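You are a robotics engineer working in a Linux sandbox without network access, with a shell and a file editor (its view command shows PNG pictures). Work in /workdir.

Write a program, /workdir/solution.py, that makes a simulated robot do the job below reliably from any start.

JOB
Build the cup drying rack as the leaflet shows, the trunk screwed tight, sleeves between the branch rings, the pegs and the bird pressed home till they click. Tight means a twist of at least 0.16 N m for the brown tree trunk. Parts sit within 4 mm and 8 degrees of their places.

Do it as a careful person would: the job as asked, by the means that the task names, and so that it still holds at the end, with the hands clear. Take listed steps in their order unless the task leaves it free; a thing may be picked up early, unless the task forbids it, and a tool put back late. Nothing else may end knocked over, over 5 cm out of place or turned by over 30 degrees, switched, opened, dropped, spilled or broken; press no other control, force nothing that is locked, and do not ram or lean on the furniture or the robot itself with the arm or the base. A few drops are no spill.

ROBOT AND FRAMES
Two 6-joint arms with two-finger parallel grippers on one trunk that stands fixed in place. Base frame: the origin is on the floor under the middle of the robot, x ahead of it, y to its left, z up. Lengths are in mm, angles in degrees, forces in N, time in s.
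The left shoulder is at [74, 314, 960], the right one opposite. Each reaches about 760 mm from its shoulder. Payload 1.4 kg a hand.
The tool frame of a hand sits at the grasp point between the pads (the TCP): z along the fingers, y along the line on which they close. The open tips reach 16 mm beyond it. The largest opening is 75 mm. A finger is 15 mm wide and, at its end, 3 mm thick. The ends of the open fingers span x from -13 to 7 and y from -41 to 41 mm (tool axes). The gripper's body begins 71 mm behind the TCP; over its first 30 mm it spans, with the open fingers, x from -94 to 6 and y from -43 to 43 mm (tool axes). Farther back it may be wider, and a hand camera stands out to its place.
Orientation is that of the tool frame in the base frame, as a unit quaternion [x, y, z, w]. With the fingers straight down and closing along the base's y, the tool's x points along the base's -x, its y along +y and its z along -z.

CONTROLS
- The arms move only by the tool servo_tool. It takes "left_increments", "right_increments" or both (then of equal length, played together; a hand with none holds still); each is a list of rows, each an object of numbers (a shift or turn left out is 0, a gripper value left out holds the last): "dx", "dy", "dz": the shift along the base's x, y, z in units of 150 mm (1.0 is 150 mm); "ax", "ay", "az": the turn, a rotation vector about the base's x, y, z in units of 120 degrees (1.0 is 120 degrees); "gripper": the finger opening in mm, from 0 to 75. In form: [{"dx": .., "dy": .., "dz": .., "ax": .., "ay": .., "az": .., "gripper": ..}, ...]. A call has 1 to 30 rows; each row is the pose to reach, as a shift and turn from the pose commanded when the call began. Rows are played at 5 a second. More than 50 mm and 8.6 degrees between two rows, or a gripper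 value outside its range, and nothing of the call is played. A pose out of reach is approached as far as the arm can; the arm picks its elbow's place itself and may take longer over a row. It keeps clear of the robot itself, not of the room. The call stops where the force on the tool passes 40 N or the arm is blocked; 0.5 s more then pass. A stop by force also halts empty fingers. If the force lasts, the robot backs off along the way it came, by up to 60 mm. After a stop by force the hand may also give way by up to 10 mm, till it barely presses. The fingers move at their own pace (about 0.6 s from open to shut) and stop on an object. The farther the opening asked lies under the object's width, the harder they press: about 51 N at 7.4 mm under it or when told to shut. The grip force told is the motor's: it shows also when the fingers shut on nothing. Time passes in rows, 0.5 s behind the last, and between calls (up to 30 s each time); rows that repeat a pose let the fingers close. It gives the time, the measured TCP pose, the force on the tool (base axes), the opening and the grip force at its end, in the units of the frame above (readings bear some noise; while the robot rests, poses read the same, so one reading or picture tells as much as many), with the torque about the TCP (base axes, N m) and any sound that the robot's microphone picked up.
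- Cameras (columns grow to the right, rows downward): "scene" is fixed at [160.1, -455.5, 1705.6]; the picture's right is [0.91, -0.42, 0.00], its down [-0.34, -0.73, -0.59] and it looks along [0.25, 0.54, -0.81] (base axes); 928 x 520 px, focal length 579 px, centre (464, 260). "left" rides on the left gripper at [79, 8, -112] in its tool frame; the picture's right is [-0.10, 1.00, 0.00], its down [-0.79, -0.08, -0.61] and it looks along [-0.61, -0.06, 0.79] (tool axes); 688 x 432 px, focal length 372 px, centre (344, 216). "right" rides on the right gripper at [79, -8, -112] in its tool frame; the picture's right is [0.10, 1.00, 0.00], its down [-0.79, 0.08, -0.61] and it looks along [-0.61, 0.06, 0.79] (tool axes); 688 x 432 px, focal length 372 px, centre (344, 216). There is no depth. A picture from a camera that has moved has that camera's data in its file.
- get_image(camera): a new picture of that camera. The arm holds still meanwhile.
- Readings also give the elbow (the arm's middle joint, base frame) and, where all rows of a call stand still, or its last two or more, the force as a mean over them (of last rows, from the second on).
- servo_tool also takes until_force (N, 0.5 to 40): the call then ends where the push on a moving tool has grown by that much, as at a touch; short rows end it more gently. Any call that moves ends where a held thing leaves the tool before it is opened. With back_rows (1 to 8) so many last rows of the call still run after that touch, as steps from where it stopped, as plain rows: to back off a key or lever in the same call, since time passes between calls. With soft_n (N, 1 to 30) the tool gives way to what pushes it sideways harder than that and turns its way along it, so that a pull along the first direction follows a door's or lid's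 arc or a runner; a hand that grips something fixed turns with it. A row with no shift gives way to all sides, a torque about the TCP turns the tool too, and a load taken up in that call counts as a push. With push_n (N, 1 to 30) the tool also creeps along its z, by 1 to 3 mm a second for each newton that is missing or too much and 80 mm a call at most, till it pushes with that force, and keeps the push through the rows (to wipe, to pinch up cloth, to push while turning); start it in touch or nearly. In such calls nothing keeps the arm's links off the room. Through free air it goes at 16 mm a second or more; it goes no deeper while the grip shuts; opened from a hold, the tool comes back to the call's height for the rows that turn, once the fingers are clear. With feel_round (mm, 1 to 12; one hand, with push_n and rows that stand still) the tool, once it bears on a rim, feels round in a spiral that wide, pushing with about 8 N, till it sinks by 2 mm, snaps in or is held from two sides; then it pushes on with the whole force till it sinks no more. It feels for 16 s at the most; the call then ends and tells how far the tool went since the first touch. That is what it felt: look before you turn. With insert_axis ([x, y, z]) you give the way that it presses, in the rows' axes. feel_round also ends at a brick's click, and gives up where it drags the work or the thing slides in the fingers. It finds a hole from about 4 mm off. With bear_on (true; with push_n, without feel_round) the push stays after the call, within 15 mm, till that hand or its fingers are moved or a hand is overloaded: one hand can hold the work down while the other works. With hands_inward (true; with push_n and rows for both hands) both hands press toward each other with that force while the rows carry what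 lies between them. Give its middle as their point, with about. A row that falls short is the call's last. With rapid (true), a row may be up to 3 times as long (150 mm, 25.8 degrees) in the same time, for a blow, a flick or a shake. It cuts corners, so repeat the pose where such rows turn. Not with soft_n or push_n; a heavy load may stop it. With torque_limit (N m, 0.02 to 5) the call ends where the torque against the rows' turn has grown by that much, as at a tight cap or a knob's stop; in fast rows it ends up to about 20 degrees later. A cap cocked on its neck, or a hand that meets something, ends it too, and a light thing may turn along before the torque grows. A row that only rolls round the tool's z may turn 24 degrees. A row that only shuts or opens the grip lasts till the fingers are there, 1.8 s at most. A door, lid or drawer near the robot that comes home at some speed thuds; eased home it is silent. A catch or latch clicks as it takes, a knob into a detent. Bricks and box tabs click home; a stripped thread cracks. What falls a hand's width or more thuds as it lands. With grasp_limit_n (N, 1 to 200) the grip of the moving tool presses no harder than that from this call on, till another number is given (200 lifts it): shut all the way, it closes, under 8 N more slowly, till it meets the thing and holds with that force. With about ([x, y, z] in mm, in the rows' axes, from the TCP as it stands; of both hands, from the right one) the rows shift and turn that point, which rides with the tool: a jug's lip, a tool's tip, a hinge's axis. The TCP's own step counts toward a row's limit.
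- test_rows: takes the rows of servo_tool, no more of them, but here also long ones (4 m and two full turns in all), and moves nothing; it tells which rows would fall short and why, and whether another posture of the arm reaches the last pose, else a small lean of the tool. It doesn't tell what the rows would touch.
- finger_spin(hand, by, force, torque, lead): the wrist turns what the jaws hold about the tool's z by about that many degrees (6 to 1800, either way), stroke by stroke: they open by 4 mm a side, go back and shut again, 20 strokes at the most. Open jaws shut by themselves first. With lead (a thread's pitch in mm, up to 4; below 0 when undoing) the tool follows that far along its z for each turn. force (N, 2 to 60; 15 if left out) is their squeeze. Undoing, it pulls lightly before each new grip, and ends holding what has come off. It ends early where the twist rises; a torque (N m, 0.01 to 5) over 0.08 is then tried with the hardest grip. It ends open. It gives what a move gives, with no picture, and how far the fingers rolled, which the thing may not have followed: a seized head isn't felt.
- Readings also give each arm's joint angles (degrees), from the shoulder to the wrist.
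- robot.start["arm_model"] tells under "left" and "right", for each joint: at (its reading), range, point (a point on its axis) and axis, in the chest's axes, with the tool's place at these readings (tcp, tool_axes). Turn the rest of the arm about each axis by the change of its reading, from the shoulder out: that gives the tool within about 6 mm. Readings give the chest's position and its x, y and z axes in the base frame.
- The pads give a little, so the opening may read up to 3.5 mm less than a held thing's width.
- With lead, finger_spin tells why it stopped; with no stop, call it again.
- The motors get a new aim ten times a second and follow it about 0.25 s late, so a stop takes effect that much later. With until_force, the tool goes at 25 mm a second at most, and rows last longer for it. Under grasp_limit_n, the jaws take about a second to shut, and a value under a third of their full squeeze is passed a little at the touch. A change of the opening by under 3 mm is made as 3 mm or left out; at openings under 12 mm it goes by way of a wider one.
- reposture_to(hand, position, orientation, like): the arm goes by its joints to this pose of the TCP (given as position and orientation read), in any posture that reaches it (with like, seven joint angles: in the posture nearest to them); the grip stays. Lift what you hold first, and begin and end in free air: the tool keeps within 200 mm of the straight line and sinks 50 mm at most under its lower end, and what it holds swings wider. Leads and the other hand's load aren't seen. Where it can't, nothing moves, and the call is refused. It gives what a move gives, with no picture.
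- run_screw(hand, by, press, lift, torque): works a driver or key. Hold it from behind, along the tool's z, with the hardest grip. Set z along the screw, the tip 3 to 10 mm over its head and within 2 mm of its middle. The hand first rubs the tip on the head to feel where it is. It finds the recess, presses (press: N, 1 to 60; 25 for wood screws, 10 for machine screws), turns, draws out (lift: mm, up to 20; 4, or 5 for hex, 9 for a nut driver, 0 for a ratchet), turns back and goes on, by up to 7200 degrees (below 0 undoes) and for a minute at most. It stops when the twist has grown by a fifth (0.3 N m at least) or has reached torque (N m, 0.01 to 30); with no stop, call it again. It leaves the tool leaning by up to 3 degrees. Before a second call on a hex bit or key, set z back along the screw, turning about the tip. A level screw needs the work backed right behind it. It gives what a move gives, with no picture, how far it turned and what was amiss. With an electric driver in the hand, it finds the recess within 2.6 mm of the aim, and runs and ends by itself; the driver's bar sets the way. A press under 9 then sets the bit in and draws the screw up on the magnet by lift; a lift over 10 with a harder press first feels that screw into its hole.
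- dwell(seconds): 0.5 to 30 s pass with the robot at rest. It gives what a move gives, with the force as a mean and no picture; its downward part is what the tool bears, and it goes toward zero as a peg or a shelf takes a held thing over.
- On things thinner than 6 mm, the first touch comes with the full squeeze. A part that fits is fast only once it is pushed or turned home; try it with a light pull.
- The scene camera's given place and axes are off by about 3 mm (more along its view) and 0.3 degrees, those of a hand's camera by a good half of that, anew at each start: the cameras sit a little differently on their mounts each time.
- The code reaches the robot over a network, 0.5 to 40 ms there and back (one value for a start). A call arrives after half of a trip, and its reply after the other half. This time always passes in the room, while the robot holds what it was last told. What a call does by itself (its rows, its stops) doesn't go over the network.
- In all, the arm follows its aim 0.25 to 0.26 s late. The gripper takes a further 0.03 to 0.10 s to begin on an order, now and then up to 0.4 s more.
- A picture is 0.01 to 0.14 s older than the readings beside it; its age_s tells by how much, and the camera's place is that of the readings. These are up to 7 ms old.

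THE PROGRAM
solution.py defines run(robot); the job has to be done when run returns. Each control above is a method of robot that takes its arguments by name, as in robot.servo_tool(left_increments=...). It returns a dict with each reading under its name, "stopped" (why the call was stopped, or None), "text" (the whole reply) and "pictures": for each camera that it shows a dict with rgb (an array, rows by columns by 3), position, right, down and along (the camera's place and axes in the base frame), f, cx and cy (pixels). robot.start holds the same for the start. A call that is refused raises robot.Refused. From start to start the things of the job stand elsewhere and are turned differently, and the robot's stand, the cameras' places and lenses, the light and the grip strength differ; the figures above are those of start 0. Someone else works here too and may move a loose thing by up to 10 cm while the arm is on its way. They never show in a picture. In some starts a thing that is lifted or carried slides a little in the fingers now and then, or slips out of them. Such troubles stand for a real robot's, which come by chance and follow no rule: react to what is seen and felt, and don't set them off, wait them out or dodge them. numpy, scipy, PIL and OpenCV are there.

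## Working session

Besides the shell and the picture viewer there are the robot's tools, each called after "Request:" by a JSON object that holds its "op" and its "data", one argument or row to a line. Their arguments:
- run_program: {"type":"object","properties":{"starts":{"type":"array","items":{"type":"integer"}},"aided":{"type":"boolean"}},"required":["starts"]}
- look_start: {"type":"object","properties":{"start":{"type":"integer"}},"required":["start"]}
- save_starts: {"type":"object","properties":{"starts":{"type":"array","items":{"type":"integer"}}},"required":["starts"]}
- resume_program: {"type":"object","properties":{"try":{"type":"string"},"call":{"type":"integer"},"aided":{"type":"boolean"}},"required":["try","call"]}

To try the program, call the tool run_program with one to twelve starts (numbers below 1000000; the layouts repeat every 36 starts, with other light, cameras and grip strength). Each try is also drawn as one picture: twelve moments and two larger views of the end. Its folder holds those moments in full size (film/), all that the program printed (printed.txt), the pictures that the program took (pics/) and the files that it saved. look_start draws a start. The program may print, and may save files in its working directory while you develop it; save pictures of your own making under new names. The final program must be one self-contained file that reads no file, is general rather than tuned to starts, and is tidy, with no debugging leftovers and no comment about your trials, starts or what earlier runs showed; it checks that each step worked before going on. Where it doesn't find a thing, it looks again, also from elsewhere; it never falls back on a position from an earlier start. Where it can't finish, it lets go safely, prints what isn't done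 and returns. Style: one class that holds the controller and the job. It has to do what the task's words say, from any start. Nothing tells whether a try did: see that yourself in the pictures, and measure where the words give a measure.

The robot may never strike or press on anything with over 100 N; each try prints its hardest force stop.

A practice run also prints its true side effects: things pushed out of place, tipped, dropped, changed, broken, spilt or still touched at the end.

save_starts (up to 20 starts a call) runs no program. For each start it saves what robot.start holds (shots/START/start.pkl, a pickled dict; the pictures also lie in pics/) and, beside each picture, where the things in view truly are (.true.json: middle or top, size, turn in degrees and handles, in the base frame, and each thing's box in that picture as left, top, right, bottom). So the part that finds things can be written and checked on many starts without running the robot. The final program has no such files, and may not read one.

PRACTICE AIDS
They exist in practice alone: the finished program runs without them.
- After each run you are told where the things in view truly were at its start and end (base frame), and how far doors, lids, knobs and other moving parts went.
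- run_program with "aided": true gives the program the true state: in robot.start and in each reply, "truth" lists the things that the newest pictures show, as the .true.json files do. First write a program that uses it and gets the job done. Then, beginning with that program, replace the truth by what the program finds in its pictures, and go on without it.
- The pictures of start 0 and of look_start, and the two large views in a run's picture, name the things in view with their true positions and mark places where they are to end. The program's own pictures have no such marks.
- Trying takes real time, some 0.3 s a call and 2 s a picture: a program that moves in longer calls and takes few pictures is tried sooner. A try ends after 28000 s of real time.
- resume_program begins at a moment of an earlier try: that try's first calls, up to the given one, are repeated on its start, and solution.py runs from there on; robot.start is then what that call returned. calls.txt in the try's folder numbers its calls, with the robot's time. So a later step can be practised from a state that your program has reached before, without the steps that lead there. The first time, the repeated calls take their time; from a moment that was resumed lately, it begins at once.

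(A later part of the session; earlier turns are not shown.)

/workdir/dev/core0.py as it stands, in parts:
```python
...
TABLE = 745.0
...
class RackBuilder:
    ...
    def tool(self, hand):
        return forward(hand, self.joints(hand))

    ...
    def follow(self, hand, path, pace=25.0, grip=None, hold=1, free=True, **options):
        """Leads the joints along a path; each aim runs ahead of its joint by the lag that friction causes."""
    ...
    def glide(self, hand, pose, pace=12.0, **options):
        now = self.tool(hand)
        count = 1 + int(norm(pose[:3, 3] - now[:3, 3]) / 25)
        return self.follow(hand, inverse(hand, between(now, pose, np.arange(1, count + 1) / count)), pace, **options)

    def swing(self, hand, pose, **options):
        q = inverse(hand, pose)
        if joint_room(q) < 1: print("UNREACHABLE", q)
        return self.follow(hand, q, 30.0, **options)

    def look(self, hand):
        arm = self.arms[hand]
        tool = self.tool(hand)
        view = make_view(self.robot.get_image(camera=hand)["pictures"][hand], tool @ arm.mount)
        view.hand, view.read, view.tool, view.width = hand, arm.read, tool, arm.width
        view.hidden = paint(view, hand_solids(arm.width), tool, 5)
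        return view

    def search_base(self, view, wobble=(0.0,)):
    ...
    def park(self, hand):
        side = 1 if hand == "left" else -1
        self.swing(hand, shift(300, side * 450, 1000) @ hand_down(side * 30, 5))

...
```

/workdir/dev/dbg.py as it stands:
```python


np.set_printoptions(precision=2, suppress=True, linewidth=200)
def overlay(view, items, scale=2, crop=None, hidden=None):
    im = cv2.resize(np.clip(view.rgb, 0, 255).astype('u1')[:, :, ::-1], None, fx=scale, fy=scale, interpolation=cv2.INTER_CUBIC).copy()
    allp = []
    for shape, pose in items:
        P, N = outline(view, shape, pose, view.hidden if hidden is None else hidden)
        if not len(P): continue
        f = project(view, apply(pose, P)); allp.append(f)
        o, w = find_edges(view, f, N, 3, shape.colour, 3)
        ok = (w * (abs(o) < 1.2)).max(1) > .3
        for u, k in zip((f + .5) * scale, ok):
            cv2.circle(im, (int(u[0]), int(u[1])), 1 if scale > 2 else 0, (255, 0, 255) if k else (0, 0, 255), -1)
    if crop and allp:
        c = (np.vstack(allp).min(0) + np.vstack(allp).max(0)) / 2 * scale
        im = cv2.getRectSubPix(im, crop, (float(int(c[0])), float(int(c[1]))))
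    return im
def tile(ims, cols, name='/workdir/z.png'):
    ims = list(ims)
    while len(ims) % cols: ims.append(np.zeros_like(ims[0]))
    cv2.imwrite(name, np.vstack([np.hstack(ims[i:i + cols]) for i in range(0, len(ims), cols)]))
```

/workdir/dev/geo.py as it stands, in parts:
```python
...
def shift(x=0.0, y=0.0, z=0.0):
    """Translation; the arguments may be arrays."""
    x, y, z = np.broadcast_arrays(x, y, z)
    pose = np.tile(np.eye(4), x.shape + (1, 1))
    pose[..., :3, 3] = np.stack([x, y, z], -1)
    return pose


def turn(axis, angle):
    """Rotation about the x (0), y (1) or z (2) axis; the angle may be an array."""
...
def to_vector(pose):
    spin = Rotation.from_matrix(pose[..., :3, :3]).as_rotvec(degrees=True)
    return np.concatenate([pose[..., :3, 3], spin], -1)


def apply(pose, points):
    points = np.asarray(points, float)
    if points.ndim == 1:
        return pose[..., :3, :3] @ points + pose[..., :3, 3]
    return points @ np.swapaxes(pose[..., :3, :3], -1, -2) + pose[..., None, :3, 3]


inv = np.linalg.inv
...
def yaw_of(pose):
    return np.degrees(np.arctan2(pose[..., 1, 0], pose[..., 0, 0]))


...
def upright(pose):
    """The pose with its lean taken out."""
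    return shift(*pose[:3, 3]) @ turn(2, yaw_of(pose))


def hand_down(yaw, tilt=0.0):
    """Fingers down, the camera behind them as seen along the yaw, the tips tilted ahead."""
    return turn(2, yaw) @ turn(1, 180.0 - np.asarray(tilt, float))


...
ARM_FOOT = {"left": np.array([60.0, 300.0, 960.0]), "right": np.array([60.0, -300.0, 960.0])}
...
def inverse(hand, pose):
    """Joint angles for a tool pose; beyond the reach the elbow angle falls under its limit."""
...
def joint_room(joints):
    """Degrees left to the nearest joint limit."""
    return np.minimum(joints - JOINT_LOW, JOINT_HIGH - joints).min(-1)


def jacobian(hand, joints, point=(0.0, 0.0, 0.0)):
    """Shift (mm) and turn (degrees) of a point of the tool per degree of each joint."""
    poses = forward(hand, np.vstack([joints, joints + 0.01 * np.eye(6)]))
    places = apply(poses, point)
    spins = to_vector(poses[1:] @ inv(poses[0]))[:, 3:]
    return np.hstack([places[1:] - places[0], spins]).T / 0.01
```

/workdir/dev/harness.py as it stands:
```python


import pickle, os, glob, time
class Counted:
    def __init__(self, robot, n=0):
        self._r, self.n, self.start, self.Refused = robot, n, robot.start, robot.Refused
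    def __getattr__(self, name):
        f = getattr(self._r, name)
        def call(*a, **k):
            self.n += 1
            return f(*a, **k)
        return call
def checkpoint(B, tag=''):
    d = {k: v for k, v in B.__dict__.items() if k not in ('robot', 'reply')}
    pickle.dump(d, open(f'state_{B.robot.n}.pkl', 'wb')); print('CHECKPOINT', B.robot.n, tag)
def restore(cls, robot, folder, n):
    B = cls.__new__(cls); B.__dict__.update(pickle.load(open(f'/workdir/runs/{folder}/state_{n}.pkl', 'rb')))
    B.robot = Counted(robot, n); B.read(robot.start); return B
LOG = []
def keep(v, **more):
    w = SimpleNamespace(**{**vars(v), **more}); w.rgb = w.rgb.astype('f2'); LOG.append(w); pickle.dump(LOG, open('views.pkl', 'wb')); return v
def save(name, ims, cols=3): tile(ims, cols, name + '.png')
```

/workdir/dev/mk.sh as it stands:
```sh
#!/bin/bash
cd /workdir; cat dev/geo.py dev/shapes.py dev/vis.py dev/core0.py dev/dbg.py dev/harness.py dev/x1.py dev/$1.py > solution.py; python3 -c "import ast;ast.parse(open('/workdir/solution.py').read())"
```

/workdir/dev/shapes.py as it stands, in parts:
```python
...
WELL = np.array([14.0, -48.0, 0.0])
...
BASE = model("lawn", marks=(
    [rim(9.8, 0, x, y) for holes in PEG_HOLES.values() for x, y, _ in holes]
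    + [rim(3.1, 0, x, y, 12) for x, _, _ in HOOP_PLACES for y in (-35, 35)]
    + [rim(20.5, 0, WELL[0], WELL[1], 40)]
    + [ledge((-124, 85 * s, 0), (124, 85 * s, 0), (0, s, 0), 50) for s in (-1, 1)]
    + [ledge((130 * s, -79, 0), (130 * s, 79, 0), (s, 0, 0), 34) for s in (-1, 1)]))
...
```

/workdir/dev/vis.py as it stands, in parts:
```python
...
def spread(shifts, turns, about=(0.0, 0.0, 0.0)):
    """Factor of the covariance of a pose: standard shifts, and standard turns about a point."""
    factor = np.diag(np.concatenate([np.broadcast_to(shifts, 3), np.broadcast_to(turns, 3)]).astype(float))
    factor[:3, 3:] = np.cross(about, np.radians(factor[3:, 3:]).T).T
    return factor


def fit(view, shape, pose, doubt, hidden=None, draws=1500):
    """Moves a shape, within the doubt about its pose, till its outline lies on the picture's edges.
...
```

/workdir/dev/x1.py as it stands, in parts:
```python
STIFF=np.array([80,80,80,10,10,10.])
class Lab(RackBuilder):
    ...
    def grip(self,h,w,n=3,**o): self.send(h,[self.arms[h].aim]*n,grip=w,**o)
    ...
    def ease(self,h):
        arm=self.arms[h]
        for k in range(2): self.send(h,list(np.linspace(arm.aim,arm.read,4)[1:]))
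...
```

```bash
cd /workdir; cat dev/x1.py; cat dev/e13.py; cat dev/e14.py
```

```text
STIFF=np.array([80,80,80,10,10,10.])
class Lab(RackBuilder):
    ims=[]
    def settle(self,h,T,point=(0,0,0),tol=.4,tries=4):
        arm=self.arms[h]; errs=[]
        for k in range(tries):
            e=apply(T,point)-apply(self.tool(h),point); errs.append(e)
            if norm(e)<tol: break
            J=jacobian(h,self.joints(h),point); W=np.array([1,1,1,.7,.7,.7])
            goal=np.r_[e,to_vector(T@inv(self.tool(h)))[3:]]
            dq=np.linalg.solve(J,goal); way=np.sign(arm.aim-arm.read); 
            best=None
            for m in range(64):
                use=np.array([(m>>j)&1 for j in range(6)],bool)
                if not use.any(): continue
                d=np.zeros(6); d[use]=np.linalg.lstsq((J*W[:,None])[:,use],goal*W,rcond=None)[0]
                rev=use&(np.sign(d)!=way); lever=norm(J*W[:,None],axis=0)
                cost=norm((J@d-goal)*W)**2+(((np.where(rev,.2*arm.lag,.04)*lever)[use])**2).sum()
                if best is None or cost<best[0]: best=cost,d,rev
            _,d,rev=best
            aim=np.where(rev,arm.read+d+np.sign(d)*arm.lag*.9,arm.aim+d)
            r0=arm.read; self.send(h,list(np.linspace(arm.aim,aim,3)[1:])+[aim]); 
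            print('        want',d,'rev',rev*1,'got',arm.read-r0)
        errs.append(apply(T,point)-apply(self.tool(h),point)); print('     settle',norm(errs,axis=1))
    def push(self,h,force,point,twist=(0,0,0)):
        J=jacobian(h,self.joints(h),point)
        return np.degrees((J[:3].T@np.asarray(force,float)*180/np.pi/1000+J[3:].T@np.asarray(twist,float))/STIFF)
    def grip(self,h,w,n=3,**o): self.send(h,[self.arms[h].aim]*n,grip=w,**o)
    def find(self,h,shape,pose,doubt,tag=''):
        v=keep(self.look(h),tag=tag); f=fit(v,shape,pose,doubt); self.ims.append(overlay(v,[(shape,f.pose)],1))
        print('  find',tag,'share %.2f'%f.share,f.count,'moved',to_vector(inv(pose)@f.pose),'sd',norm(f.doubt,axis=1)); return f
    def both(self,h,shape,G,doubt,others=(),tag=''):
        v=keep(self.look(h),tag=tag); f=fit(v,shape,v.tool@G,doubt)
        hid=v.hidden|paint(v,shape.solids,f.pose,3)
        for s,p in others: hid|=paint(v,s.solids,self.base@p,4)
        b=fit(v,BASE,self.base,spread(2,.6,apply(inv(self.base),v.pose[:3,3])),hid); self.base=b.pose
        self.ims.append(overlay(v,[(BASE,b.pose),(shape,f.pose)],1)); r=self.reply
        print('  both',tag,'share %.2f %.2f'%(f.share,b.share),'slid',to_vector(inv(v.tool@G)@f.pose),'sd',norm(f.doubt,axis=1)[:3],'in base',to_vector(inv(b.pose)@f.pose)[:3],'lean %.1f'%lean_of(inv(b.pose)@f.pose),'F',r[h+'_ft_force'],'w',r[h+'_width'])
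        return inv(v.tool)@f.pose
    def take(self,h,shape,P,yaw,tilt,height,opening,up=35,tag='',doubt=None):
        at=lambda P,z:shift(*P[:3,3])@shift(z=height+z)@hand_down(yaw,tilt)
        self.swing(h,shift(z=60)@at(P,up),grip=opening); self.glide(h,at(P,up),hold=2)
        P=self.find(h,shape,P,spread((6,6,2),(1,1,3)),tag).pose
        self.glide(h,at(P,8),hold=2); P=self.find(h,shape,P,spread((1.5,1.5,1),(.5,.5,1)),tag).pose
        self.glide(h,at(P,0),pace=6,hold=2); self.settle(h,at(P,0),tol=.7); T=self.tool(h); self.grip(h,0,4)
        print('  width',self.arms[h].width,'moved',to_vector(inv(T)@self.tool(h)))
        G=inv(T)@P
        self.glide(h,shift(z=30)@self.tool(h),pace=6,hold=2)
        f=self.find(h,shape,self.tool(h)@G,spread(1.5,1.5,(0,0,height)),tag+' held'); return inv(self.tool(h))@f.pose
    def nudge(self,h,d,use):
        arm=self.arms[h]; 
        if not hasattr(arm,'fine'): arm.fine=arm.lag.copy()
        goal=arm.read+d*use
        rest=np.where(use,goal,self.relax(h))
        back=rest-use*(arm.lag+.7); final=rest+use*arm.fine; near=final-use*.7
        self.send(h,[back,back,near,final-use*.35,final])
        miss=(goal-arm.read)*use; arm.fine+=.25*miss; print('        nudge',(d*use)[3:],'miss',miss[3:],'others',(arm.read-goal)[:3])
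    def aim_at(self,h,G,goal,tol,turn_tol):
        for k in range(8):
            e,d,s=self.landing(h,G,goal); print('     e',e)
            if norm(e[:2])<tol and abs(e[2])<turn_tol: break
            J=jacobian(h,self.joints(h),G[:3,3]); eff=np.abs(d)*np.hypot(norm(J[:2],axis=0)/tol,J[5]/turn_tol)
            self.nudge(h,d,eff>=min(.6,eff.max()))
        return k
    def land(self,h,S,G,goal,grip,tol=.7,turn_tol=3,sink=1.,others=(),hover=5):
        arm=self.arms[h]
        T=lambda z:self.base@shift(z=z)@goal@inv(G)
        self.glide(h,T(hover+9),pace=8,hold=2); G=self.both(h,S,G,spread(.5,.5,(0,0,grip)),others,tag='high'); self.glide(h,T(hover),pace=5,hold=2)
        for k in range(4):
            G=self.both(h,S,G,spread(.2,.2,(0,0,grip)),others,tag='hover')
            if self.aim_at(h,G,self.base@goal,tol,turn_tol)==0: break
        s=self.landing(h,G,self.base@goal)[2]; a=self.relax(h); e1=np.eye(6)[1]
        self.send(h,[a,a+e1*1.0]+list(np.linspace(a+e1*1.2,a+e1*(1.6+s+sink),6))+[a+e1*(1.6+s+sink)])
        return self.both(h,S,G,spread(.2,.2,(0,0,grip)),others,tag='LANDED')
    def press(self,h,F,point,n=3):
        arm=self.arms[h]; aim=arm.read+self.push(h,(0,0,-F),point)+np.eye(6)[1]*1.5; self.send(h,list(np.linspace(arm.aim,aim,n+1)[1:])+[aim]*2)
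    def ease(self,h):
        arm=self.arms[h]
        for k in range(2): self.send(h,list(np.linspace(arm.aim,arm.read,4)[1:]))
    def yawed(self,G,p,yaw):
        T=shift(*p); T0=self.base@T@inv(G); return T@turn(2,yaw-yaw_of(T0@hand_down(0,0).T))
    def landing(self,h,G,goal):
        """error (x,y,yaw) where the held thing would meet the goal's level if only the shoulder moved; joint step of the wrist; shoulder step"""
        P=self.tool(h)@G; J=jacobian(h,self.joints(h),G[:3,3]); e=np.r_[goal[:3,3]-P[:3,3],to_vector(goal@inv(P))[5]]
        A=J[[0,1,2,5]][:,[1,3,4,5]]; s=np.linalg.solve(A,e); slide=e[:2]-J[:2,1]*e[2]/J[2,1]
        return np.r_[slide,e[3]],np.r_[0,0,0,s[1:]],s[0]
    def relax(self,h,keep=.25):
        arm=self.arms[h]; aim=arm.read+keep*np.clip(arm.aim-arm.read,-arm.lag,arm.lag); return aim
def run(robot):
    B=restore(Lab,robot,'015_start4',120); h='right'; arm=B.arms[h]; S=trunk_model()
    others=[(hoop_model(),shift(-31,0,-12)),(peg_model('yellow',61),shift(70,60,-12))]
    G=B.take(h,S,shift(471.7,-405.5,749),-10,30,125,45,up=25,tag='trunk')
    B.glide(h,shift(z=100)@B.tool(h)); goal=B.yawed(G,STUD+[0,0,16],45)
    B.swing(h,B.base@shift(z=90)@goal@inv(G))
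    B.glide(h,B.base@shift(z=25)@goal@inv(G),hold=2); G=B.both(h,S,G,spread(1,1,(0,0,125)),others,tag='25')
    G=B.land(h,S,G,goal,125,sink=1.3,others=others)
    for F in (2,4,7):
        B.press(h,F,G[:3,3]); G=B.both(h,S,G,spread(.3,.3,(0,0,125)),others,tag='F%d'%F)
    checkpoint(B,'trunk on stud'); pickle.dump(G,open('G.pkl','wb'))
    B.ease(h); P=B.tool(h)@G; B.grip(h,45); G=B.both(h,S,inv(B.tool(h))@P,spread(1,1.5),others,tag='open')
    P=B.tool(h)@G; B.glide(h,B.tool(h)@shift(z=-50),hold=2);  G=B.both(h,S,inv(B.tool(h))@P,spread(1,1.5),others,tag='back')
    checkpoint(B,'trunk stands'); pickle.dump(B.tool(h)@G,open('P.pkl','wb'))
    save('a',B.ims,4)
def run(robot):
    B=restore(Lab,robot,'016_start4',176); h='right'; arm=B.arms[h]; S=trunk_model()
    others=[(hoop_model(),shift(-31,0,-12)),(peg_model('yellow',61),shift(70,60,-12))]
    P=B.base@shift(*STUD)@shift(z=6); H=140
    at=lambda yaw,z=0:shift(*apply(B.base,STUD+[0,0,6+H+z]))@hand_down(yaw,0)
    print([ (y,joint_room(inverse(h,at(y))).round(0)) for y in range(-90,181,15)])
    B.glide(h,at(45,15),hold=2); G=B.both(h,S,inv(B.tool(h))@P,spread(1,1),others,tag='over')
    B.glide(h,at(45),hold=2); G=B.both(h,S,inv(B.tool(h))@B.base@shift(*STUD)@shift(z=6),spread(1,1),others,tag='at')
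    checkpoint(B,'at trunk')
    def turn_to(a,b,z0,z1,**o):
        n=int(abs(a-b)/8)+1; Q=np.array([inverse(h,at(y,z)) for y,z in zip(np.linspace(a,b,n+1)[1:],np.linspace(z0,z1,n+1)[1:])]); B.follow(h,Q,25,**o)
    z=0; B.grip(h,26); turn_to(45,115,0,0)
    for k in range(9):
        B.grip(h,0,3)
        for a,b in ((115,70),(70,25),(25,-20)):
            turn_to(a,b,z-1,z-1.5,free=False,hold=2); r=B.reply
            print('  stroke',k,b,'gap',arm.aim-arm.read,'M',r[h+'_moment'],'F',r[h+'_ft_force'],'tcp',to_vector(inv(B.base)@B.tool(h))[:3])
        B.grip(h,26); v=B.look(h); G=B.both(h,S,inv(B.tool(h))@B.base@shift(*STUD)@shift(z=6+z),spread(1,.5),others,tag='after')
        z=(inv(B.base)@B.tool(h)@G)[2,3]-6
        turn_to(-20,115,z,z)
    save('a',B.ims,4)
```

View /workdir/start0/pics/000_scene.png

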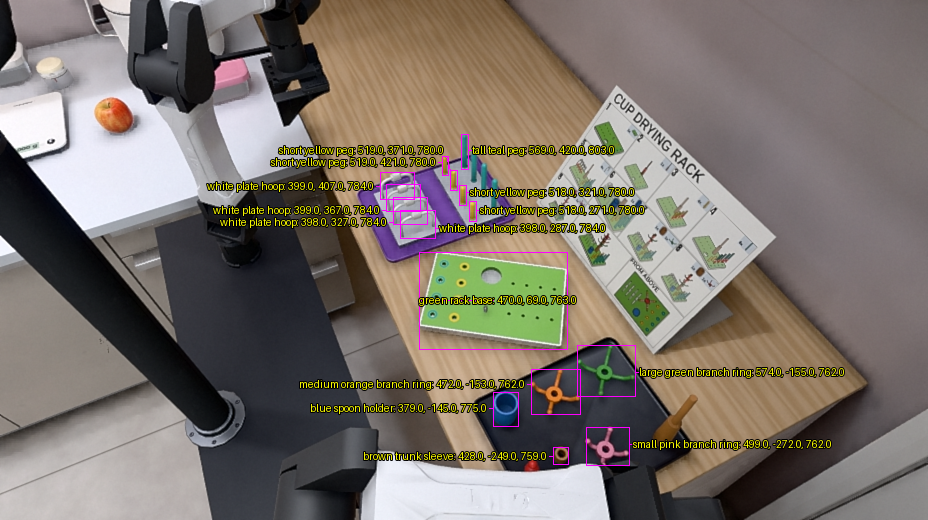

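```bash
cd /workdir; ls shots/4 shots/4/pics runs/016_start4; python3 -c "
import json
d=json.load(open('shots/4/pics/000_scene.true.json'))
print(json.dumps(d)[:5000])"; tail -30 runs/016_start4/printed.txt
```

```text
runs/016_start4:
G.pkl
P.pkl
a.png
calls.txt
film
film.png
pics
printed.txt
solution.py
state_170.pkl
state_176.pkl
views.pkl

shots/4:
pics
start.pkl

shots/4/pics:
000_left.json
000_left.png
000_left.true.json
000_right.json
000_right.png
000_right.true.json
000_scene.json
000_scene.png
000_scene.true.json
{"time_s": 0.0, "things": [{"name": "green rack base", "centre": [360.0, 2.0, 763.0], "size": [266.0, 176.0, 36.0], "yaw": -2.0, "tilt": 0, "foot_top_z": [745.0, 781.0], "box": [339, 261, 543, 334]}, {"name": "white plate hoop", "centre": [309.0, 336.0, 784.0], "size": [12.0, 77.0, 71.0], "yaw": -98.0, "tilt": 0, "foot_top_z": [749.0, 820.0], "box": [349, 196, 391, 228]}, {"name": "white plate hoop", "centre": [304.0, 297.0, 784.0], "size": [12.0, 77.0, 71.0], "yaw": -98.0, "tilt": 0, "foot_top_z": [749.0, 820.0], "box": [348, 201, 392, 234]}, {"name": "white plate hoop", "centre": [298.0, 257.0, 784.0], "size": [12.0, 77.0, 71.0], "yaw": -98.0, "tilt": 0, "foot_top_z": [749.0, 820.0], "box": [347, 207, 392, 241]}, {"name": "white plate hoop", "centre": [292.0, 217.0, 784.0], "size": [12.0, 77.0, 71.0], "yaw": -98.0, "tilt": 0, "foot_top_z": [749.0, 820.0], "box": [346, 213, 392, 249]}, {"name": "blue spoon holder", "centre": [278.0, -214.0, 775.0], "size": [40.0, 40.0, 52.0], "yaw": 80.0, "tilt": 0, "foot_top_z": [749.0, 801.0], "box": [385, 331, 423, 391]}, {"name": "large green branch ring", "centre": [469.0, -283.0, 762.0], "size": [74.0, 74.0, 26.0], "yaw": 178.0, "tilt": 0, "foot_top_z": [749.0, 775.0], "box": [548, 349, 637, 399]}, {"name": "brown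 trunk sleeve", "centre": [306.0, -326.0, 759.0], "size": [22.0, 22.0, 20.0], "yaw": 80.0, "tilt": 0, "foot_top_z": [749.0, 769.0], "box": [442, 412, 465, 443]}, {"name": "medium orange branch ring", "centre": [368.0, -241.0, 762.0], "size": [63.0, 63.0, 26.0], "yaw": 80.0, "tilt": 0, "foot_top_z": [749.0, 775.0], "box": [459, 347, 523, 389]}, {"name": "brown trunk sleeve", "centre": [296.0, -380.0, 759.0], "size": [22.0, 22.0, 20.0], "yaw": 80.0, "tilt": 0, "foot_top_z": [749.0, 769.0], "box": [445, 447, 470, 482]}, {"name": "small pink branch ring", "centre": [370.0, -363.0, 762.0], "size": [52.0, 52.0, 25.0], "yaw": 80.0, "tilt": 0, "foot_top_z": [749.0, 774.0], "box": [500, 408, 564, 458]}, {"name": "short yellow peg", "centre": [430.0, 333.0, 780.0], "size": [15.0, 15.0, 61.0], "yaw": 82.0, "tilt": 0, "foot_top_z": [750.0, 811.0], "box": [430, 197, 437, 223]}, {"name": "short yellow peg", "centre": [423.0, 284.0, 780.0], "size": [15.0, 15.0, 61.0], "yaw": 82.0, "tilt": 0, "foot_top_z": [750.0, 811.0], "box": [432, 203, 439, 231]}, {"name": "short yellow peg", "centre": [416.0, 235.0, 780.0], "size": [15.0, 15.0, 61.0], "yaw": 82.0, "tilt": 0, "foot_top_z": [750.0, 811.0], "box": [434, 211, 441, 240]}, {"name": "short yellow peg", "centre": [408.0, 185.0, 780.0], "size": [15.0, 15.0, 61.0], "yaw": 82.0, "tilt": 0, "foot_top_z": [750.0, 811.0], "box": [436, 219, 445, 249]}, {"name": "tall teal peg", "centre": [480.0, 326.0, 803.0], "size": [15.0, 15.0, 106.0], "yaw": 82.0, "tilt": 0, "foot_top_z": [750.0, 856.0], "box": [456, 173, 463, 222]}]}
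        nudge [ 0.21  0.   -0.  ] miss [-0.24  0.    0.  ] others [-0.01  0.03 -0.03]
     e [ 1.56  0.18 -0.1 ]
        nudge [-0.21  0.21 -0.  ] miss [ 0.3   0.02 -0.  ] others [-0.01 -0.16  0.22]
     e [-0.33 -0.53  0.02]
  both hover share 0.78 1.00 slid [ 0.04 -0.15  0.02 -0.1  -0.01  0.  ] sd [0.39 0.16 0.17] in base [15.96 37.94 21.25] lean 0.6 F [0.2, 0.2, -0.2] w 10.7
     e [-0.67 -0.35  0.11]
        nudge [ 0.13 -0.   -0.  ] miss [-0.41  0.   -0.  ] others [-0.03  0.12 -0.18]
     e [0.94 1.12 0.12]
        nudge [-0.26 -0.   -0.  ] miss [ 0.37 -0.    0.  ] others [-0.   -0.01  0.02]
     e [-1.52 -1.32  0.1 ]
        nudge [ 0.36 -0.   -0.  ] miss [ 0.15 -0.   -0.  ] others [ 0.03  0.08 -0.14]
     e [-1.23 -0.94  0.11]
        nudge [ 0.27 -0.   -0.  ] miss [-0.2  0.   0. ] others [-0.04 -0.04  0.06]
     e [0.84 1.22 0.01]
        nudge [-0.26 -0.    0.  ] miss [0.04 0.   0.  ] others [-0.03 -0.02  0.05]
     e [-0.25  0.26 -0.02]
  both hover share 0.79 1.00 slid [-0.02 -0.1  -0.   -0.06  0.01  0.  ] sd [0.39 0.16 0.17] in base [15.87 37.07 21.2 ] lean 0.5 F [0.6, 1.2, -0.9] w 10.7
     e [-0.56  0.5   0.18]
        nudge [ 0.   -0.19 -0.  ] miss [ 0.   -0.28 -0.  ] others [ 0.02 -0.05  0.08]
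     e [-0.76  0.29  0.33]
        nudge [ 0.   -0.25 -0.24] miss [-0.    0.03  0.24] others [-0.02  0.06 -0.1 ]
     e [-0.46  0.18 -0.2 ]
  both LANDED share 0.67 1.00 slid [ 0.05  0.17  0.01  0.07 -0.02  0.  ] sd [0.4  0.18 0.17] in base [14.58 37.16  6.58] lean 0.9 F [-3.5, -2.2, 0.5] w 10.7
  both F2 share 0.66 1.00 slid [ 1.78 -0.61  0.64 -0.23 -0.55  0.01] sd [0.57 0.22 0.24] in base [11.89 34.94  5.43] lean 1.2 F [-5.5, -3.3, 2.1] w 10.7
  both F4 share 0.75 1.00 slid [ 0.9   0.13  0.21  0.11 -0.31  0.02] sd [0.56 0.21 0.24] in base [12.25 35.69  5.66] lean 0.9 F [-4.5, -1.7, 5.1] w 10.7
  both F7 share 0.79 1.00 slid [ 0.43  0.11  0.03  0.08 -0.16  0.01] sd [0.56 0.2  0.24] in base [12.44 36.15  5.57] lean 0.7 F [-0.9, 0.3, 9.5] w 10.7
CHECKPOINT 170 trunk on stud
  both open share 0.79 1.00 slid [ 0.24 -0.42  0.4  -0.43 -0.96  0.  ] sd [0.85 0.17 0.76] in base [12.99 36.05  6.02] lean 0.4 F [0.0, 0.1, 0.0] w 44.7
  both back share 0.91 1.00 slid [ 0.09 -0.24  0.64  0.04  0.56 -0.24] sd [0.6  0.18 0.78] in base [12.44 35.18  6.6 ] lean 0.5 F [0.9, 1.8, -3.2] w 44.7
CHECKPOINT 176 trunk stands
```

```bash
cd /workdir; cat > dev/e15.py <<'EOF'
def run(robot):
    B=restore(Lab,robot,'008_start4',26); print('base',to_vector(B.base))
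    def resee(h):
        side=1 if h=='left' else -1
        p=B.base[:3,3]; B.swing(h,shift(p[0]-70,p[1]-side*-10,960)@hand_down(-side*15,0))
        v=keep(B.look(h)); f=B.search_base(v); B.ims.append(overlay(v,[(BASE,f.pose)],1)); d=to_vector(inv(B.base)@f.pose); B.base=upright(f.pose); print('  base',to_vector(B.base),'moved',d)
    def shove(h,p,n,angle,F,c=85):
        p=np.array([*p,0.]); n=np.array([*n,0.]); arm=B.arms[h]
        r=np.cross(p,n)[2]; icr=np.cross(Z,n)*c*c/r; sense=np.sign(r)
        angs=np.linspace(0,angle,int(angle/3)+1)*sense
        P=[B.base@shift(*icr)@turn(2,a)@shift(*-icr) for a in angs]
        pts=[apply(B.base,p-n*22)]+[apply(Q,p-n*8) for Q in P]; ns=[Q[:3,:3]@n for Q in P]
        out=pts[0][:2]-ARM_FOOT[h][:2]; yaw=np.degrees(np.arctan2(out[1],out[0]))
        T=lambda q,z=0:shift(q[0],q[1],TABLE+23+z)@hand_down(yaw,5)
        print('room',min(joint_room(inverse(h,T(q))) for q in pts))
        B.swing(h,T(pts[0],80),grip=0); B.glide(h,T(pts[0]),hold=2)
        Q=[]
        for k,(q,m) in enumerate(zip(pts[1:],ns)):
            j=inverse(h,T(q)); J=jacobian(h,j,(0,0,8)); Q.append(j+np.degrees(J[:3].T@(m*F)*180/np.pi/1000/STIFF))
        for part in np.array_split(np.array(Q),3):
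            B.follow(h,part,10,free=False); j=len(part); r=B.reply
            print('   F',r[h+'_ft_force'],'tcp',B.tool(h)[:3,3])
        print('   want',T(pts[-1])[:3,3],'pred',to_vector(P[-1]))
        B.ims.append(overlay(B.look(h),[(BASE,P[-1])],1))
        B.ease(h); B.glide(h,shift(*(-8*ns[-1]),)@B.tool(h)); B.glide(h,shift(z=80)@B.tool(h)); B.grip(h,75)
        resee(h)
    h='right'; B.park('left'); resee(h)
    corners=[(sx*110,sy*88,0,-sy) for sx in (-1,1) for sy in (-1,1)]
    for k in range(2):
        c=[c for c in corners if np.cross([c[0],c[1],0],[c[2],c[3],0])[2]<0]
        c.sort(key=lambda c:apply(B.base,[c[0],c[1],0])[0]); c=c[k]
        p=apply(B.base,[c[0],c[1],0]); hh='left' if p[1]>0 else 'right'
        if hh!=h: B.park(h); h=hh
        shove(h,c[:2],c[2:],40,4.5)
    B.park(h)
    save('a',B.ims,3)
EOF
dev/mk.sh e15
```

```text
(no output)
```

Request:
{"op": "resume_program", "data": {
  "try": "008_start4",
  "call": 26
}}

```text
start 4: the program crashed; ended at 98 s after 26 calls; force stops 0; side effects: dryer is still touched; picture: runs/018_start4/film.png
truly, at the start (base frame, mm): green rack base middle [360.0, 2.0, 763.0], turned -2.0 degrees; white plate hoop middle [309.0, 336.0, 784.0], turned -98.0 degrees; white plate hoop middle [304.0, 297.0, 784.0], turned -98.0 degrees; white plate hoop middle [298.0, 257.0, 784.0], turned -98.0 degrees; white plate hoop middle [292.0, 217.0, 784.0], turned -98.0 degrees; blue spoon holder middle [278.0, -214.0, 775.0], turned 80.0 degrees; large green branch ring middle [469.0, -283.0, 762.0], turned 178.0 degrees; brown trunk sleeve middle [306.0, -326.0, 759.0], turned 80.0 degrees; medium orange branch ring middle [368.0, -241.0, 762.0], turned 80.0 degrees; brown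 trunk sleeve middle [296.0, -380.0, 759.0], turned 80.0 degrees; small pink branch ring middle [370.0, -363.0, 762.0], turned 80.0 degrees; short yellow peg middle [430.0, 333.0, 780.0], turned 82.0 degrees; short yellow peg middle [423.0, 284.0, 780.0], turned 82.0 degrees; short yellow peg middle [416.0, 235.0, 780.0], turned 82.0 degrees; short yellow peg middle [408.0, 185.0, 780.0], turned 82.0 degrees; tall teal peg middle [480.0, 326.0, 803.0], turned 82.0 degrees
truly, at the end (base frame, mm): green rack base middle [349.0, 23.0, 763.0], turned -28.0 degrees; white plate hoop middle [310.0, 337.0, 784.0], turned -99.0 degrees; white plate hoop middle [304.0, 298.0, 784.0], turned -99.0 degrees; white plate hoop middle [298.0, 258.0, 784.0], turned -99.0 degrees; white plate hoop middle [292.0, 219.0, 784.0], turned -99.0 degrees; blue spoon holder middle [278.0, -214.0, 775.0], turned 80.0 degrees; large green branch ring middle [469.0, -283.0, 762.0], turned 178.0 degrees; brown trunk sleeve middle [306.0, -326.0, 759.0], turned 80.0 degrees; medium orange branch ring middle [368.0, -241.0, 762.0], turned 80.0 degrees; brown trunk sleeve middle [296.0, -380.0, 759.0], turned 80.0 degrees; small pink branch ring middle [370.0, -363.0, 762.0], turned 80.0 degrees; short yellow peg middle [431.0, 334.0, 780.0], turned 81.0 degrees; short yellow peg middle [423.0, 285.0, 780.0], turned 81.0 degrees; short yellow peg middle [416.0, 235.0, 780.0], turned 81.0 degrees; short yellow peg middle [408.0, 186.0, 780.0], turned 81.0 degrees; brown tree trunk middle [462.0, -405.0, 835.0], turned 80.0 degrees
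base [367.24   3.76 765.67   0.     0.    -2.26]
  base [366.     2.25 765.46   0.     0.    -2.29] moved [-1.18 -1.56 -0.2  -0.15  0.32 -0.03]
room 47.48480270148988
   F [-1.5, -10.9, 7.4] tcp [249.02 -62.54 774.85]
   F [-2.8, -10.7, 5.5] tcp [241.02 -11.22 775.55]
   F [-4.7, -16.2, 6.6] tcp [241.22  -3.26 776.01]
   want [237.07  46.82 768.  ] pred [383.04  43.82 765.46   0.     0.   -42.29]
  base [375.72  44.31 766.12   0.     0.   -20.01] moved [  8.03  42.41   0.66   0.02   0.25 -17.72]
room -20.33895635478881
   F [1.6, 7.4, 9.6] tcp [503.16  77.05 763.91]
   F [7.0, 10.0, 15.4] tcp [490.29  70.93 759.24]
   F [12.2, 10.8, 19.1] tcp [477.04  59.78 757.54]
   want [484.96 -37.39 768.  ] pred [346.83   9.9  766.12   0.     0.   -60.01]
Traceback (most recent call last):
  File "solution.py", line 784, in run
    shove(h,c[:2],c[2:],40,4.5)
    ~~~~~^^^^^^^^^^^^^^^^^^^^^^
  File "solution.py", line 775, in shove
    B.ease(h); B.glide(h,shift(*(-8*ns[-1]),)@B.tool(h)); B.glide(h,shift(z=80)@B.tool(h)); B.grip(h,75)
               ~~~~~~~^^^^^^^^^^^^^^^^^^^^^^^^^^^^^^^^^^
  File "solution.py", line 533, in glide
    return self.follow(hand, inverse(hand, between(now, pose, np.arange(1, count + 1) / count)), pace, **options)
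           ~~~~~~~~~~~^^^^^^^^^^^^^^^^^^^^^^^^^^^^^^^^^^^^^^^^^^^^^^^^^^^^^^^^^^^^^^^^^^^^^^^^^^^^^^^^^^^^^^^^^^^
  File "solution.py", line 519, in follow
    if not self.send(hand, aims[k:k + 30], grip, **options):
           ~~~~~~~~~^^^^^^^^^^^^^^^^^^^^^^^^^^^^^^^^^^^^^^^
  File "solution.py", line 490, in send
    self.read(self.robot.servo_tool(**{hand + "_increments": rows}, **options))
              ~~~~~~~~~~~~~~~~~~~~~^^^^^^^^^^^^^^^^^^^^^^^^^^^^^^^^^^^^^^^^^^^
  File "solution.py", line 651, in call
    return f(*a, **k)
Refused: row 1 steps farther than a row can; nothing moved
```

```bash
cd /workdir; cat > dev/e16.py <<'EOF'
def run(robot):
    B=restore(Lab,robot,'008_start4',26); print('base',to_vector(B.base)); h='right'; arm=B.arms[h]
    def resee():
        p=B.base[:3,3]; B.swing(h,shift(p[0]-70,p[1]-10,960)@hand_down(15,0))
        v=keep(B.look(h)); f=B.search_base(v); B.ims.append(overlay(v,[(BASE,f.pose)],1)); d=to_vector(inv(B.base)@f.pose); B.base=upright(f.pose); print('  base',to_vector(B.base),'moved',d)
    def peek(tag):
        v=keep(B.look(h)); f=fit(v,BASE,B.base,spread((8,8,1.5),(.7,.7,6),WELL),draws=4000); B.ims.append(overlay(v,[(BASE,f.pose)],1)); r=B.reply
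        print('   ',tag,'%.2f'%f.share,to_vector(f.pose),'tcp in base',to_vector(inv(f.pose)@B.tool(h))[:3],'tool yaw %.1f'%yaw_of(B.tool(h)@hand_down(0,0).T),'F',r[h+'_ft_force'],'M',r[h+'_moment'],'w',r[h+'_width'],r[h+'_grasp_force']); return f.pose
    def haul(yaw,tilt,move,angle,F=8.,c=.085):
        T=lambda z:shift(*apply(B.base,WELL))@hand_down(yaw,tilt)@shift(z=-10)
        T0=shift(z=-5)@T(0)
        B.swing(h,shift(z=60)@T0,grip=12); B.glide(h,shift(z=20)@T0,hold=2); B.base=peek('over'); T0=shift(z=-5)@T(0)
        B.glide(h,T0,pace=6,hold=2); B.grip(h,50,4); B.base=peek('in')
        G=inv(B.base)@B.tool(h); B0=B.base
        v=np.array([*move,0.])/1000; w=np.radians(angle); s=np.sqrt(v@v+(c*w)**2); force=F*v/s; tau=F*c*c*w/s
        Q=[];Ps=[]
        for t in np.linspace(0,1,13)[1:]:
            P=shift(*(t*1000*v))@B0@turn(2,t*angle); j=inverse(h,P@G); J=jacobian(h,j,inv(G)[:3,3]); Ps.append(P)
            if joint_room(j)<2: print('UNREACH',j); break
            Q.append(j+np.degrees((J[:3].T@force*180/np.pi/1000+J[5]*tau)/STIFF))
        for k in range(0,len(Q),3):
            B.follow(h,np.array(Q[k:k+3]),10,free=False); B.base=B.tool(h)@inv(G); B.base=peek('haul'); print('       want',to_vector(Ps[min(k+2,len(Q)-1)])); G2=inv(B.base)@B.tool(h)
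        B.ease(h); B.grip(h,12); B.glide(h,shift(z=60)@B.tool(h)); B.grip(h,75); resee()
    B.park('left'); resee()
    haul(65,5,(0,-10),-45)
    haul(55,25,(40,0),-40)
    haul(30,25,(40,20),0.01)
    B.park(h)
    save('a',B.ims,4)
EOF
dev/mk.sh e16
```

```text
(no output)
```

Request:
{"op": "resume_program", "data": {
  "try": "008_start4",
  "call": 26
}}

```text
start 4: the program crashed; ended at 144 s after 65 calls; force stops 0; side effects: none; picture: runs/019_start4/film.png
truly, at the start (base frame, mm): green rack base middle [360.0, 2.0, 763.0], turned -2.0 degrees; white plate hoop middle [309.0, 336.0, 784.0], turned -98.0 degrees; white plate hoop middle [304.0, 297.0, 784.0], turned -98.0 degrees; white plate hoop middle [298.0, 257.0, 784.0], turned -98.0 degrees; white plate hoop middle [292.0, 217.0, 784.0], turned -98.0 degrees; blue spoon holder middle [278.0, -214.0, 775.0], turned 80.0 degrees; large green branch ring middle [469.0, -283.0, 762.0], turned 178.0 degrees; brown trunk sleeve middle [306.0, -326.0, 759.0], turned 80.0 degrees; medium orange branch ring middle [368.0, -241.0, 762.0], turned 80.0 degrees; brown trunk sleeve middle [296.0, -380.0, 759.0], turned 80.0 degrees; small pink branch ring middle [370.0, -363.0, 762.0], turned 80.0 degrees; short yellow peg middle [430.0, 333.0, 780.0], turned 82.0 degrees; short yellow peg middle [423.0, 284.0, 780.0], turned 82.0 degrees; short yellow peg middle [416.0, 235.0, 780.0], turned 82.0 degrees; short yellow peg middle [408.0, 185.0, 780.0], turned 82.0 degrees; tall teal peg middle [480.0, 326.0, 803.0], turned 82.0 degrees
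truly, at the end (base frame, mm): green rack base middle [478.0, 7.0, 768.0], turned -90.0 degrees; white plate hoop middle [309.0, 336.0, 784.0], turned -98.0 degrees; white plate hoop middle [304.0, 297.0, 784.0], turned -98.0 degrees; white plate hoop middle [298.0, 257.0, 784.0], turned -98.0 degrees; white plate hoop middle [292.0, 217.0, 784.0], turned -98.0 degrees; blue spoon holder middle [278.0, -214.0, 775.0], turned 80.0 degrees; large green branch ring middle [469.0, -283.0, 762.0], turned 178.0 degrees; brown trunk sleeve middle [306.0, -326.0, 759.0], turned 80.0 degrees; medium orange branch ring middle [368.0, -241.0, 762.0], turned 80.0 degrees; brown trunk sleeve middle [296.0, -380.0, 759.0], turned 80.0 degrees; small pink branch ring middle [370.0, -363.0, 762.0], turned 80.0 degrees; short yellow peg middle [430.0, 333.0, 780.0], turned 82.0 degrees; short yellow peg middle [423.0, 284.0, 780.0], turned 82.0 degrees; short yellow peg middle [416.0, 235.0, 780.0], turned 82.0 degrees; short yellow peg middle [408.0, 185.0, 780.0], turned 82.0 degrees; tall teal peg middle [480.0, 326.0, 803.0], turned 82.0 degrees
] w 31.1 0.0
    haul 0.96 [457.96  -3.11 774.47   4.08   0.96 -91.12] tcp in base [ 15.48 -51.     3.77] tool yaw 29.3 F [-6.0, -2.7, -3.0] M [-0.14, 0.3, -0.15] w 31.3 0.1
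       want [434.22 -19.5  765.2   -0.08   0.07 -91.17]
    haul 0.96 [466.57  -2.39 773.09   3.28   1.09 -91.24] tcp in base [ 15.47 -51.08   3.78] tool yaw 29.4 F [-6.2, -4.3, -4.4] M [-0.07, 0.22, -0.1] w 31.3 0.0
       want [444.22 -14.5  765.2   -0.08   0.07 -91.17]
    haul 0.33 [482.17   6.7  775.07   6.92  -1.67 -90.64] tcp in base [ 16.36 -55.11   5.41] tool yaw 29.5 F [-6.5, -3.9, -2.9] M [-0.19, 0.13, -0.13] w 31.3 0.1
       want [454.22  -9.5  765.2   -0.08   0.07 -91.16]
    haul 0.33 [490.64  11.79 777.4    7.02  -0.67 -90.26] tcp in base [ 16.36 -55.22   5.41] tool yaw 29.5 F [-7.6, -4.4, -3.9] M [0.03, 0.09, 0.01] w 31.3 0.1
       want [464.22  -4.5  765.2   -0.08   0.07 -91.16]
UNREACHABLE [ 37.84  70.59   0.07 109.34   0.    22.84]
Traceback (most recent call last):
  File "solution.py", line 777, in run
    haul(30,25,(40,20),0.01)
    ~~~~^^^^^^^^^^^^^^^^^^^^
  File "solution.py", line 773, in haul
    B.ease(h); B.grip(h,12); B.glide(h,shift(z=60)@B.tool(h)); B.grip(h,75); resee()
                                                                             ~~~~~^^
  File "solution.py", line 754, in resee
    p=B.base[:3,3]; B.swing(h,shift(p[0]-70,p[1]-10,960)@hand_down(15,0))
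                    ~~~~~~~^^^^^^^^^^^^^^^^^^^^^^^^^^^^^^^^^^^^^^^^^^^^^^
  File "solution.py", line 538, in swing
    return self.follow(hand, q, 30.0, **options)
           ~~~~~~~~~~~^^^^^^^^^^^^^^^^^^^^^^^^^^
  File "solution.py", line 519, in follow
    if not self.send(hand, aims[k:k + 30], grip, **options):
           ~~~~~~~~~^^^^^^^^^^^^^^^^^^^^^^^^^^^^^^^^^^^^^^^
  File "solution.py", line 490, in send
    self.read(self.robot.servo_tool(**{hand + "_increments": rows}, **options))
              ~~~~~~~~~~~~~~~~~~~~~^^^^^^^^^^^^^^^^^^^^^^^^^^^^^^^^^^^^^^^^^^^
  File "solution.py", line 651, in call
    return f(*a, **k)
Refused: row 7 steps farther than a row can; nothing moved
```

```bash
cd /workdir; grep -v "^ *File\|^ *~" runs/019_start4/printed.txt | head -48 | cut -c1-220
```

```text
base [367.24   3.76 765.67   0.     0.    -2.26]
  base [366.15   2.38 765.45   0.     0.    -2.35] moved [-1.03 -1.42 -0.22  0.    0.34 -0.09]
    over 0.94 [365.38   4.43 765.02   0.24   0.01  -2.21] tcp in base [ 14.11 -51.01  25.59] tool yaw 65.3 F [-1.0, -0.7, 1.8] M [-0.12, 0.0, -0.03] w 12.2 0.1
    in 0.90 [364.63   5.25 764.56   0.18  -0.04  -2.23] tcp in base [ 12.97 -49.41   6.05] tool yaw 64.9 F [0.1, -0.2, 5.9] M [0.0, -0.04, 0.13] w 30.8 0.1
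    haul 0.90 [367.7   -0.56 765.2   -0.    -0.33 -13.38] tcp in base [ 12.99 -49.37   6.07] tool yaw 53.7 F [4.7, 5.1, 0.0] M [-0.02, 0.06, 0.76] w 30.8 0.1
       want [364.63   2.75 764.56   0.19  -0.02 -13.48]
    haul 0.90 [367.56  -4.56 765.06  -0.    -0.3  -24.68] tcp in base [ 13.   -49.37   6.1 ] tool yaw 42.3 F [4.4, 4.5, 0.7] M [-0.06, 0.0, 0.81] w 30.9 0.1
       want [364.63   0.25 764.56   0.19  -0.   -24.73]
    haul 0.92 [365.43  -7.44 765.51   0.11  -0.29 -35.2 ] tcp in base [ 12.96 -49.36   6.19] tool yaw 31.6 F [4.9, 1.8, 1.2] M [0.24, 0.2, 0.83] w 30.9 0.0
       want [364.63  -2.25 764.56   0.19   0.02 -35.98]
    haul 0.91 [366.93 -10.95 765.2    0.09  -0.3  -47.29] tcp in base [ 12.94 -49.35   6.27] tool yaw 19.4 F [5.9, 3.5, -0.4] M [0.07, 0.17, 0.68] w 30.9 0.0
       want [364.63  -4.75 764.56   0.19   0.04 -47.23]
  base [364.75 -10.36 765.89   0.     0.   -46.81] moved [-1.91 -1.2   0.7  -0.43  0.49  0.48]
    over 0.96 [365.92 -11.42 765.35   0.11   0.2  -47.1 ] tcp in base [ 13.25 -51.82  22.67] tool yaw 55.3 F [0.7, -0.2, 2.7] M [-0.09, 0.02, -0.08] w 11.7 0.1
    in 0.97 [365.94 -11.37 765.24   0.08   0.29 -47.16] tcp in base [ 14.32 -51.46   4.91] tool yaw 54.8 F [-1.3, 0.7, 7.4] M [-0.32, -0.15, -0.21] w 31.5 0.1
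    haul 0.97 [386.98 -19.03 765.76   0.24  -0.16 -60.61] tcp in base [ 14.27 -51.53   4.94] tool yaw 41.6 F [-4.8, -6.9, 0.7] M [0.48, 0.22, 0.52] w 31.5 0.1
       want [375.94 -11.37 765.24   0.06   0.3  -57.16]
    haul 0.97 [397.98 -21.67 765.87   0.34   0.04 -70.51] tcp in base [ 14.27 -51.57   4.93] tool yaw 31.6 F [-4.7, -5.6, 2.5] M [0.51, 0.3, 0.53] w 31.6 0.0
       want [385.94 -11.37 765.24   0.03   0.31 -67.16]
    haul 0.97 [412.52 -21.93 766.1    0.48  -0.1  -80.76] tcp in base [ 14.24 -51.7    4.95] tool yaw 21.4 F [-4.6, -7.0, 0.9] M [0.3, 0.36, 0.46] w 31.6 0.0
       want [395.94 -11.37 765.24   0.     0.32 -77.16]
    haul 0.94 [425.69 -23.28 766.39   0.91  -0.24 -90.84] tcp in base [ 14.04 -52.3    5.2 ] tool yaw 11.2 F [-3.4, -3.9, -2.0] M [-0.03, 0.35, 0.3] w 31.6 0.0
       want [405.94 -11.37 765.24  -0.02   0.32 -87.16]
  base [426.45 -26.49 764.35  -0.    -0.   -91.05] moved [ 3.22  0.79 -2.02 -1.24 -0.46 -0.21]
    over 0.95 [425.58 -24.42 764.98  -0.08  -0.02 -90.9 ] tcp in base [ 18.15 -50.82  23.1 ] tool yaw 30.1 F [0.3, 0.7, 2.2] M [0.05, 0.12, -0.05] w 11.6 0.1
    in 0.96 [424.22 -24.5  765.2   -0.08   0.07 -91.17] tcp in base [ 15.52 -50.66   3.75] tool yaw 29.6 F [0.0, -0.8, 6.0] M [0.01, 0.1, 0.13] w 31.1 0.0
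    haul 0.96 [457.96  -3.11 774.47   4.08   0.96 -91.12] tcp in base [ 15.48 -51.     3.77] tool yaw 29.3 F [-6.0, -2.7, -3.0] M [-0.14, 0.3, -0.15] w 31.3 0.1
       want [434.22 -19.5  765.2   -0.08   0.07 -91.17]
    haul 0.96 [466.57  -2.39 773.09   3.28   1.09 -91.24] tcp in base [ 15.47 -51.08   3.78] tool yaw 29.4 F [-6.2, -4.3, -4.4] M [-0.07, 0.22, -0.1] w 31.3 0.0
       want [444.22 -14.5  765.2   -0.08   0.07 -91.17]
    haul 0.33 [482.17   6.7  775.07   6.92  -1.67 -90.64] tcp in base [ 16.36 -55.11   5.41] tool yaw 29.5 F [-6.5, -3.9, -2.9] M [-0.19, 0.13, -0.13] w 31.3 0.1
       want [454.22  -9.5  765.2   -0.08   0.07 -91.16]
    haul 0.33 [490.64  11.79 777.4    7.02  -0.67 -90.26] tcp in base [ 16.36 -55.22   5.41] tool yaw 29.5 F [-7.6, -4.4, -3.9] M [0.03, 0.09, 0.01] w 31.3 0.1
       want [464.22  -4.5  765.2   -0.08   0.07 -91.16]
UNREACHABLE [ 37.84  70.59   0.07 109.34   0.    22.84]
Traceback (most recent call last):
Refused: row 7 steps farther than a row can; nothing moved
```

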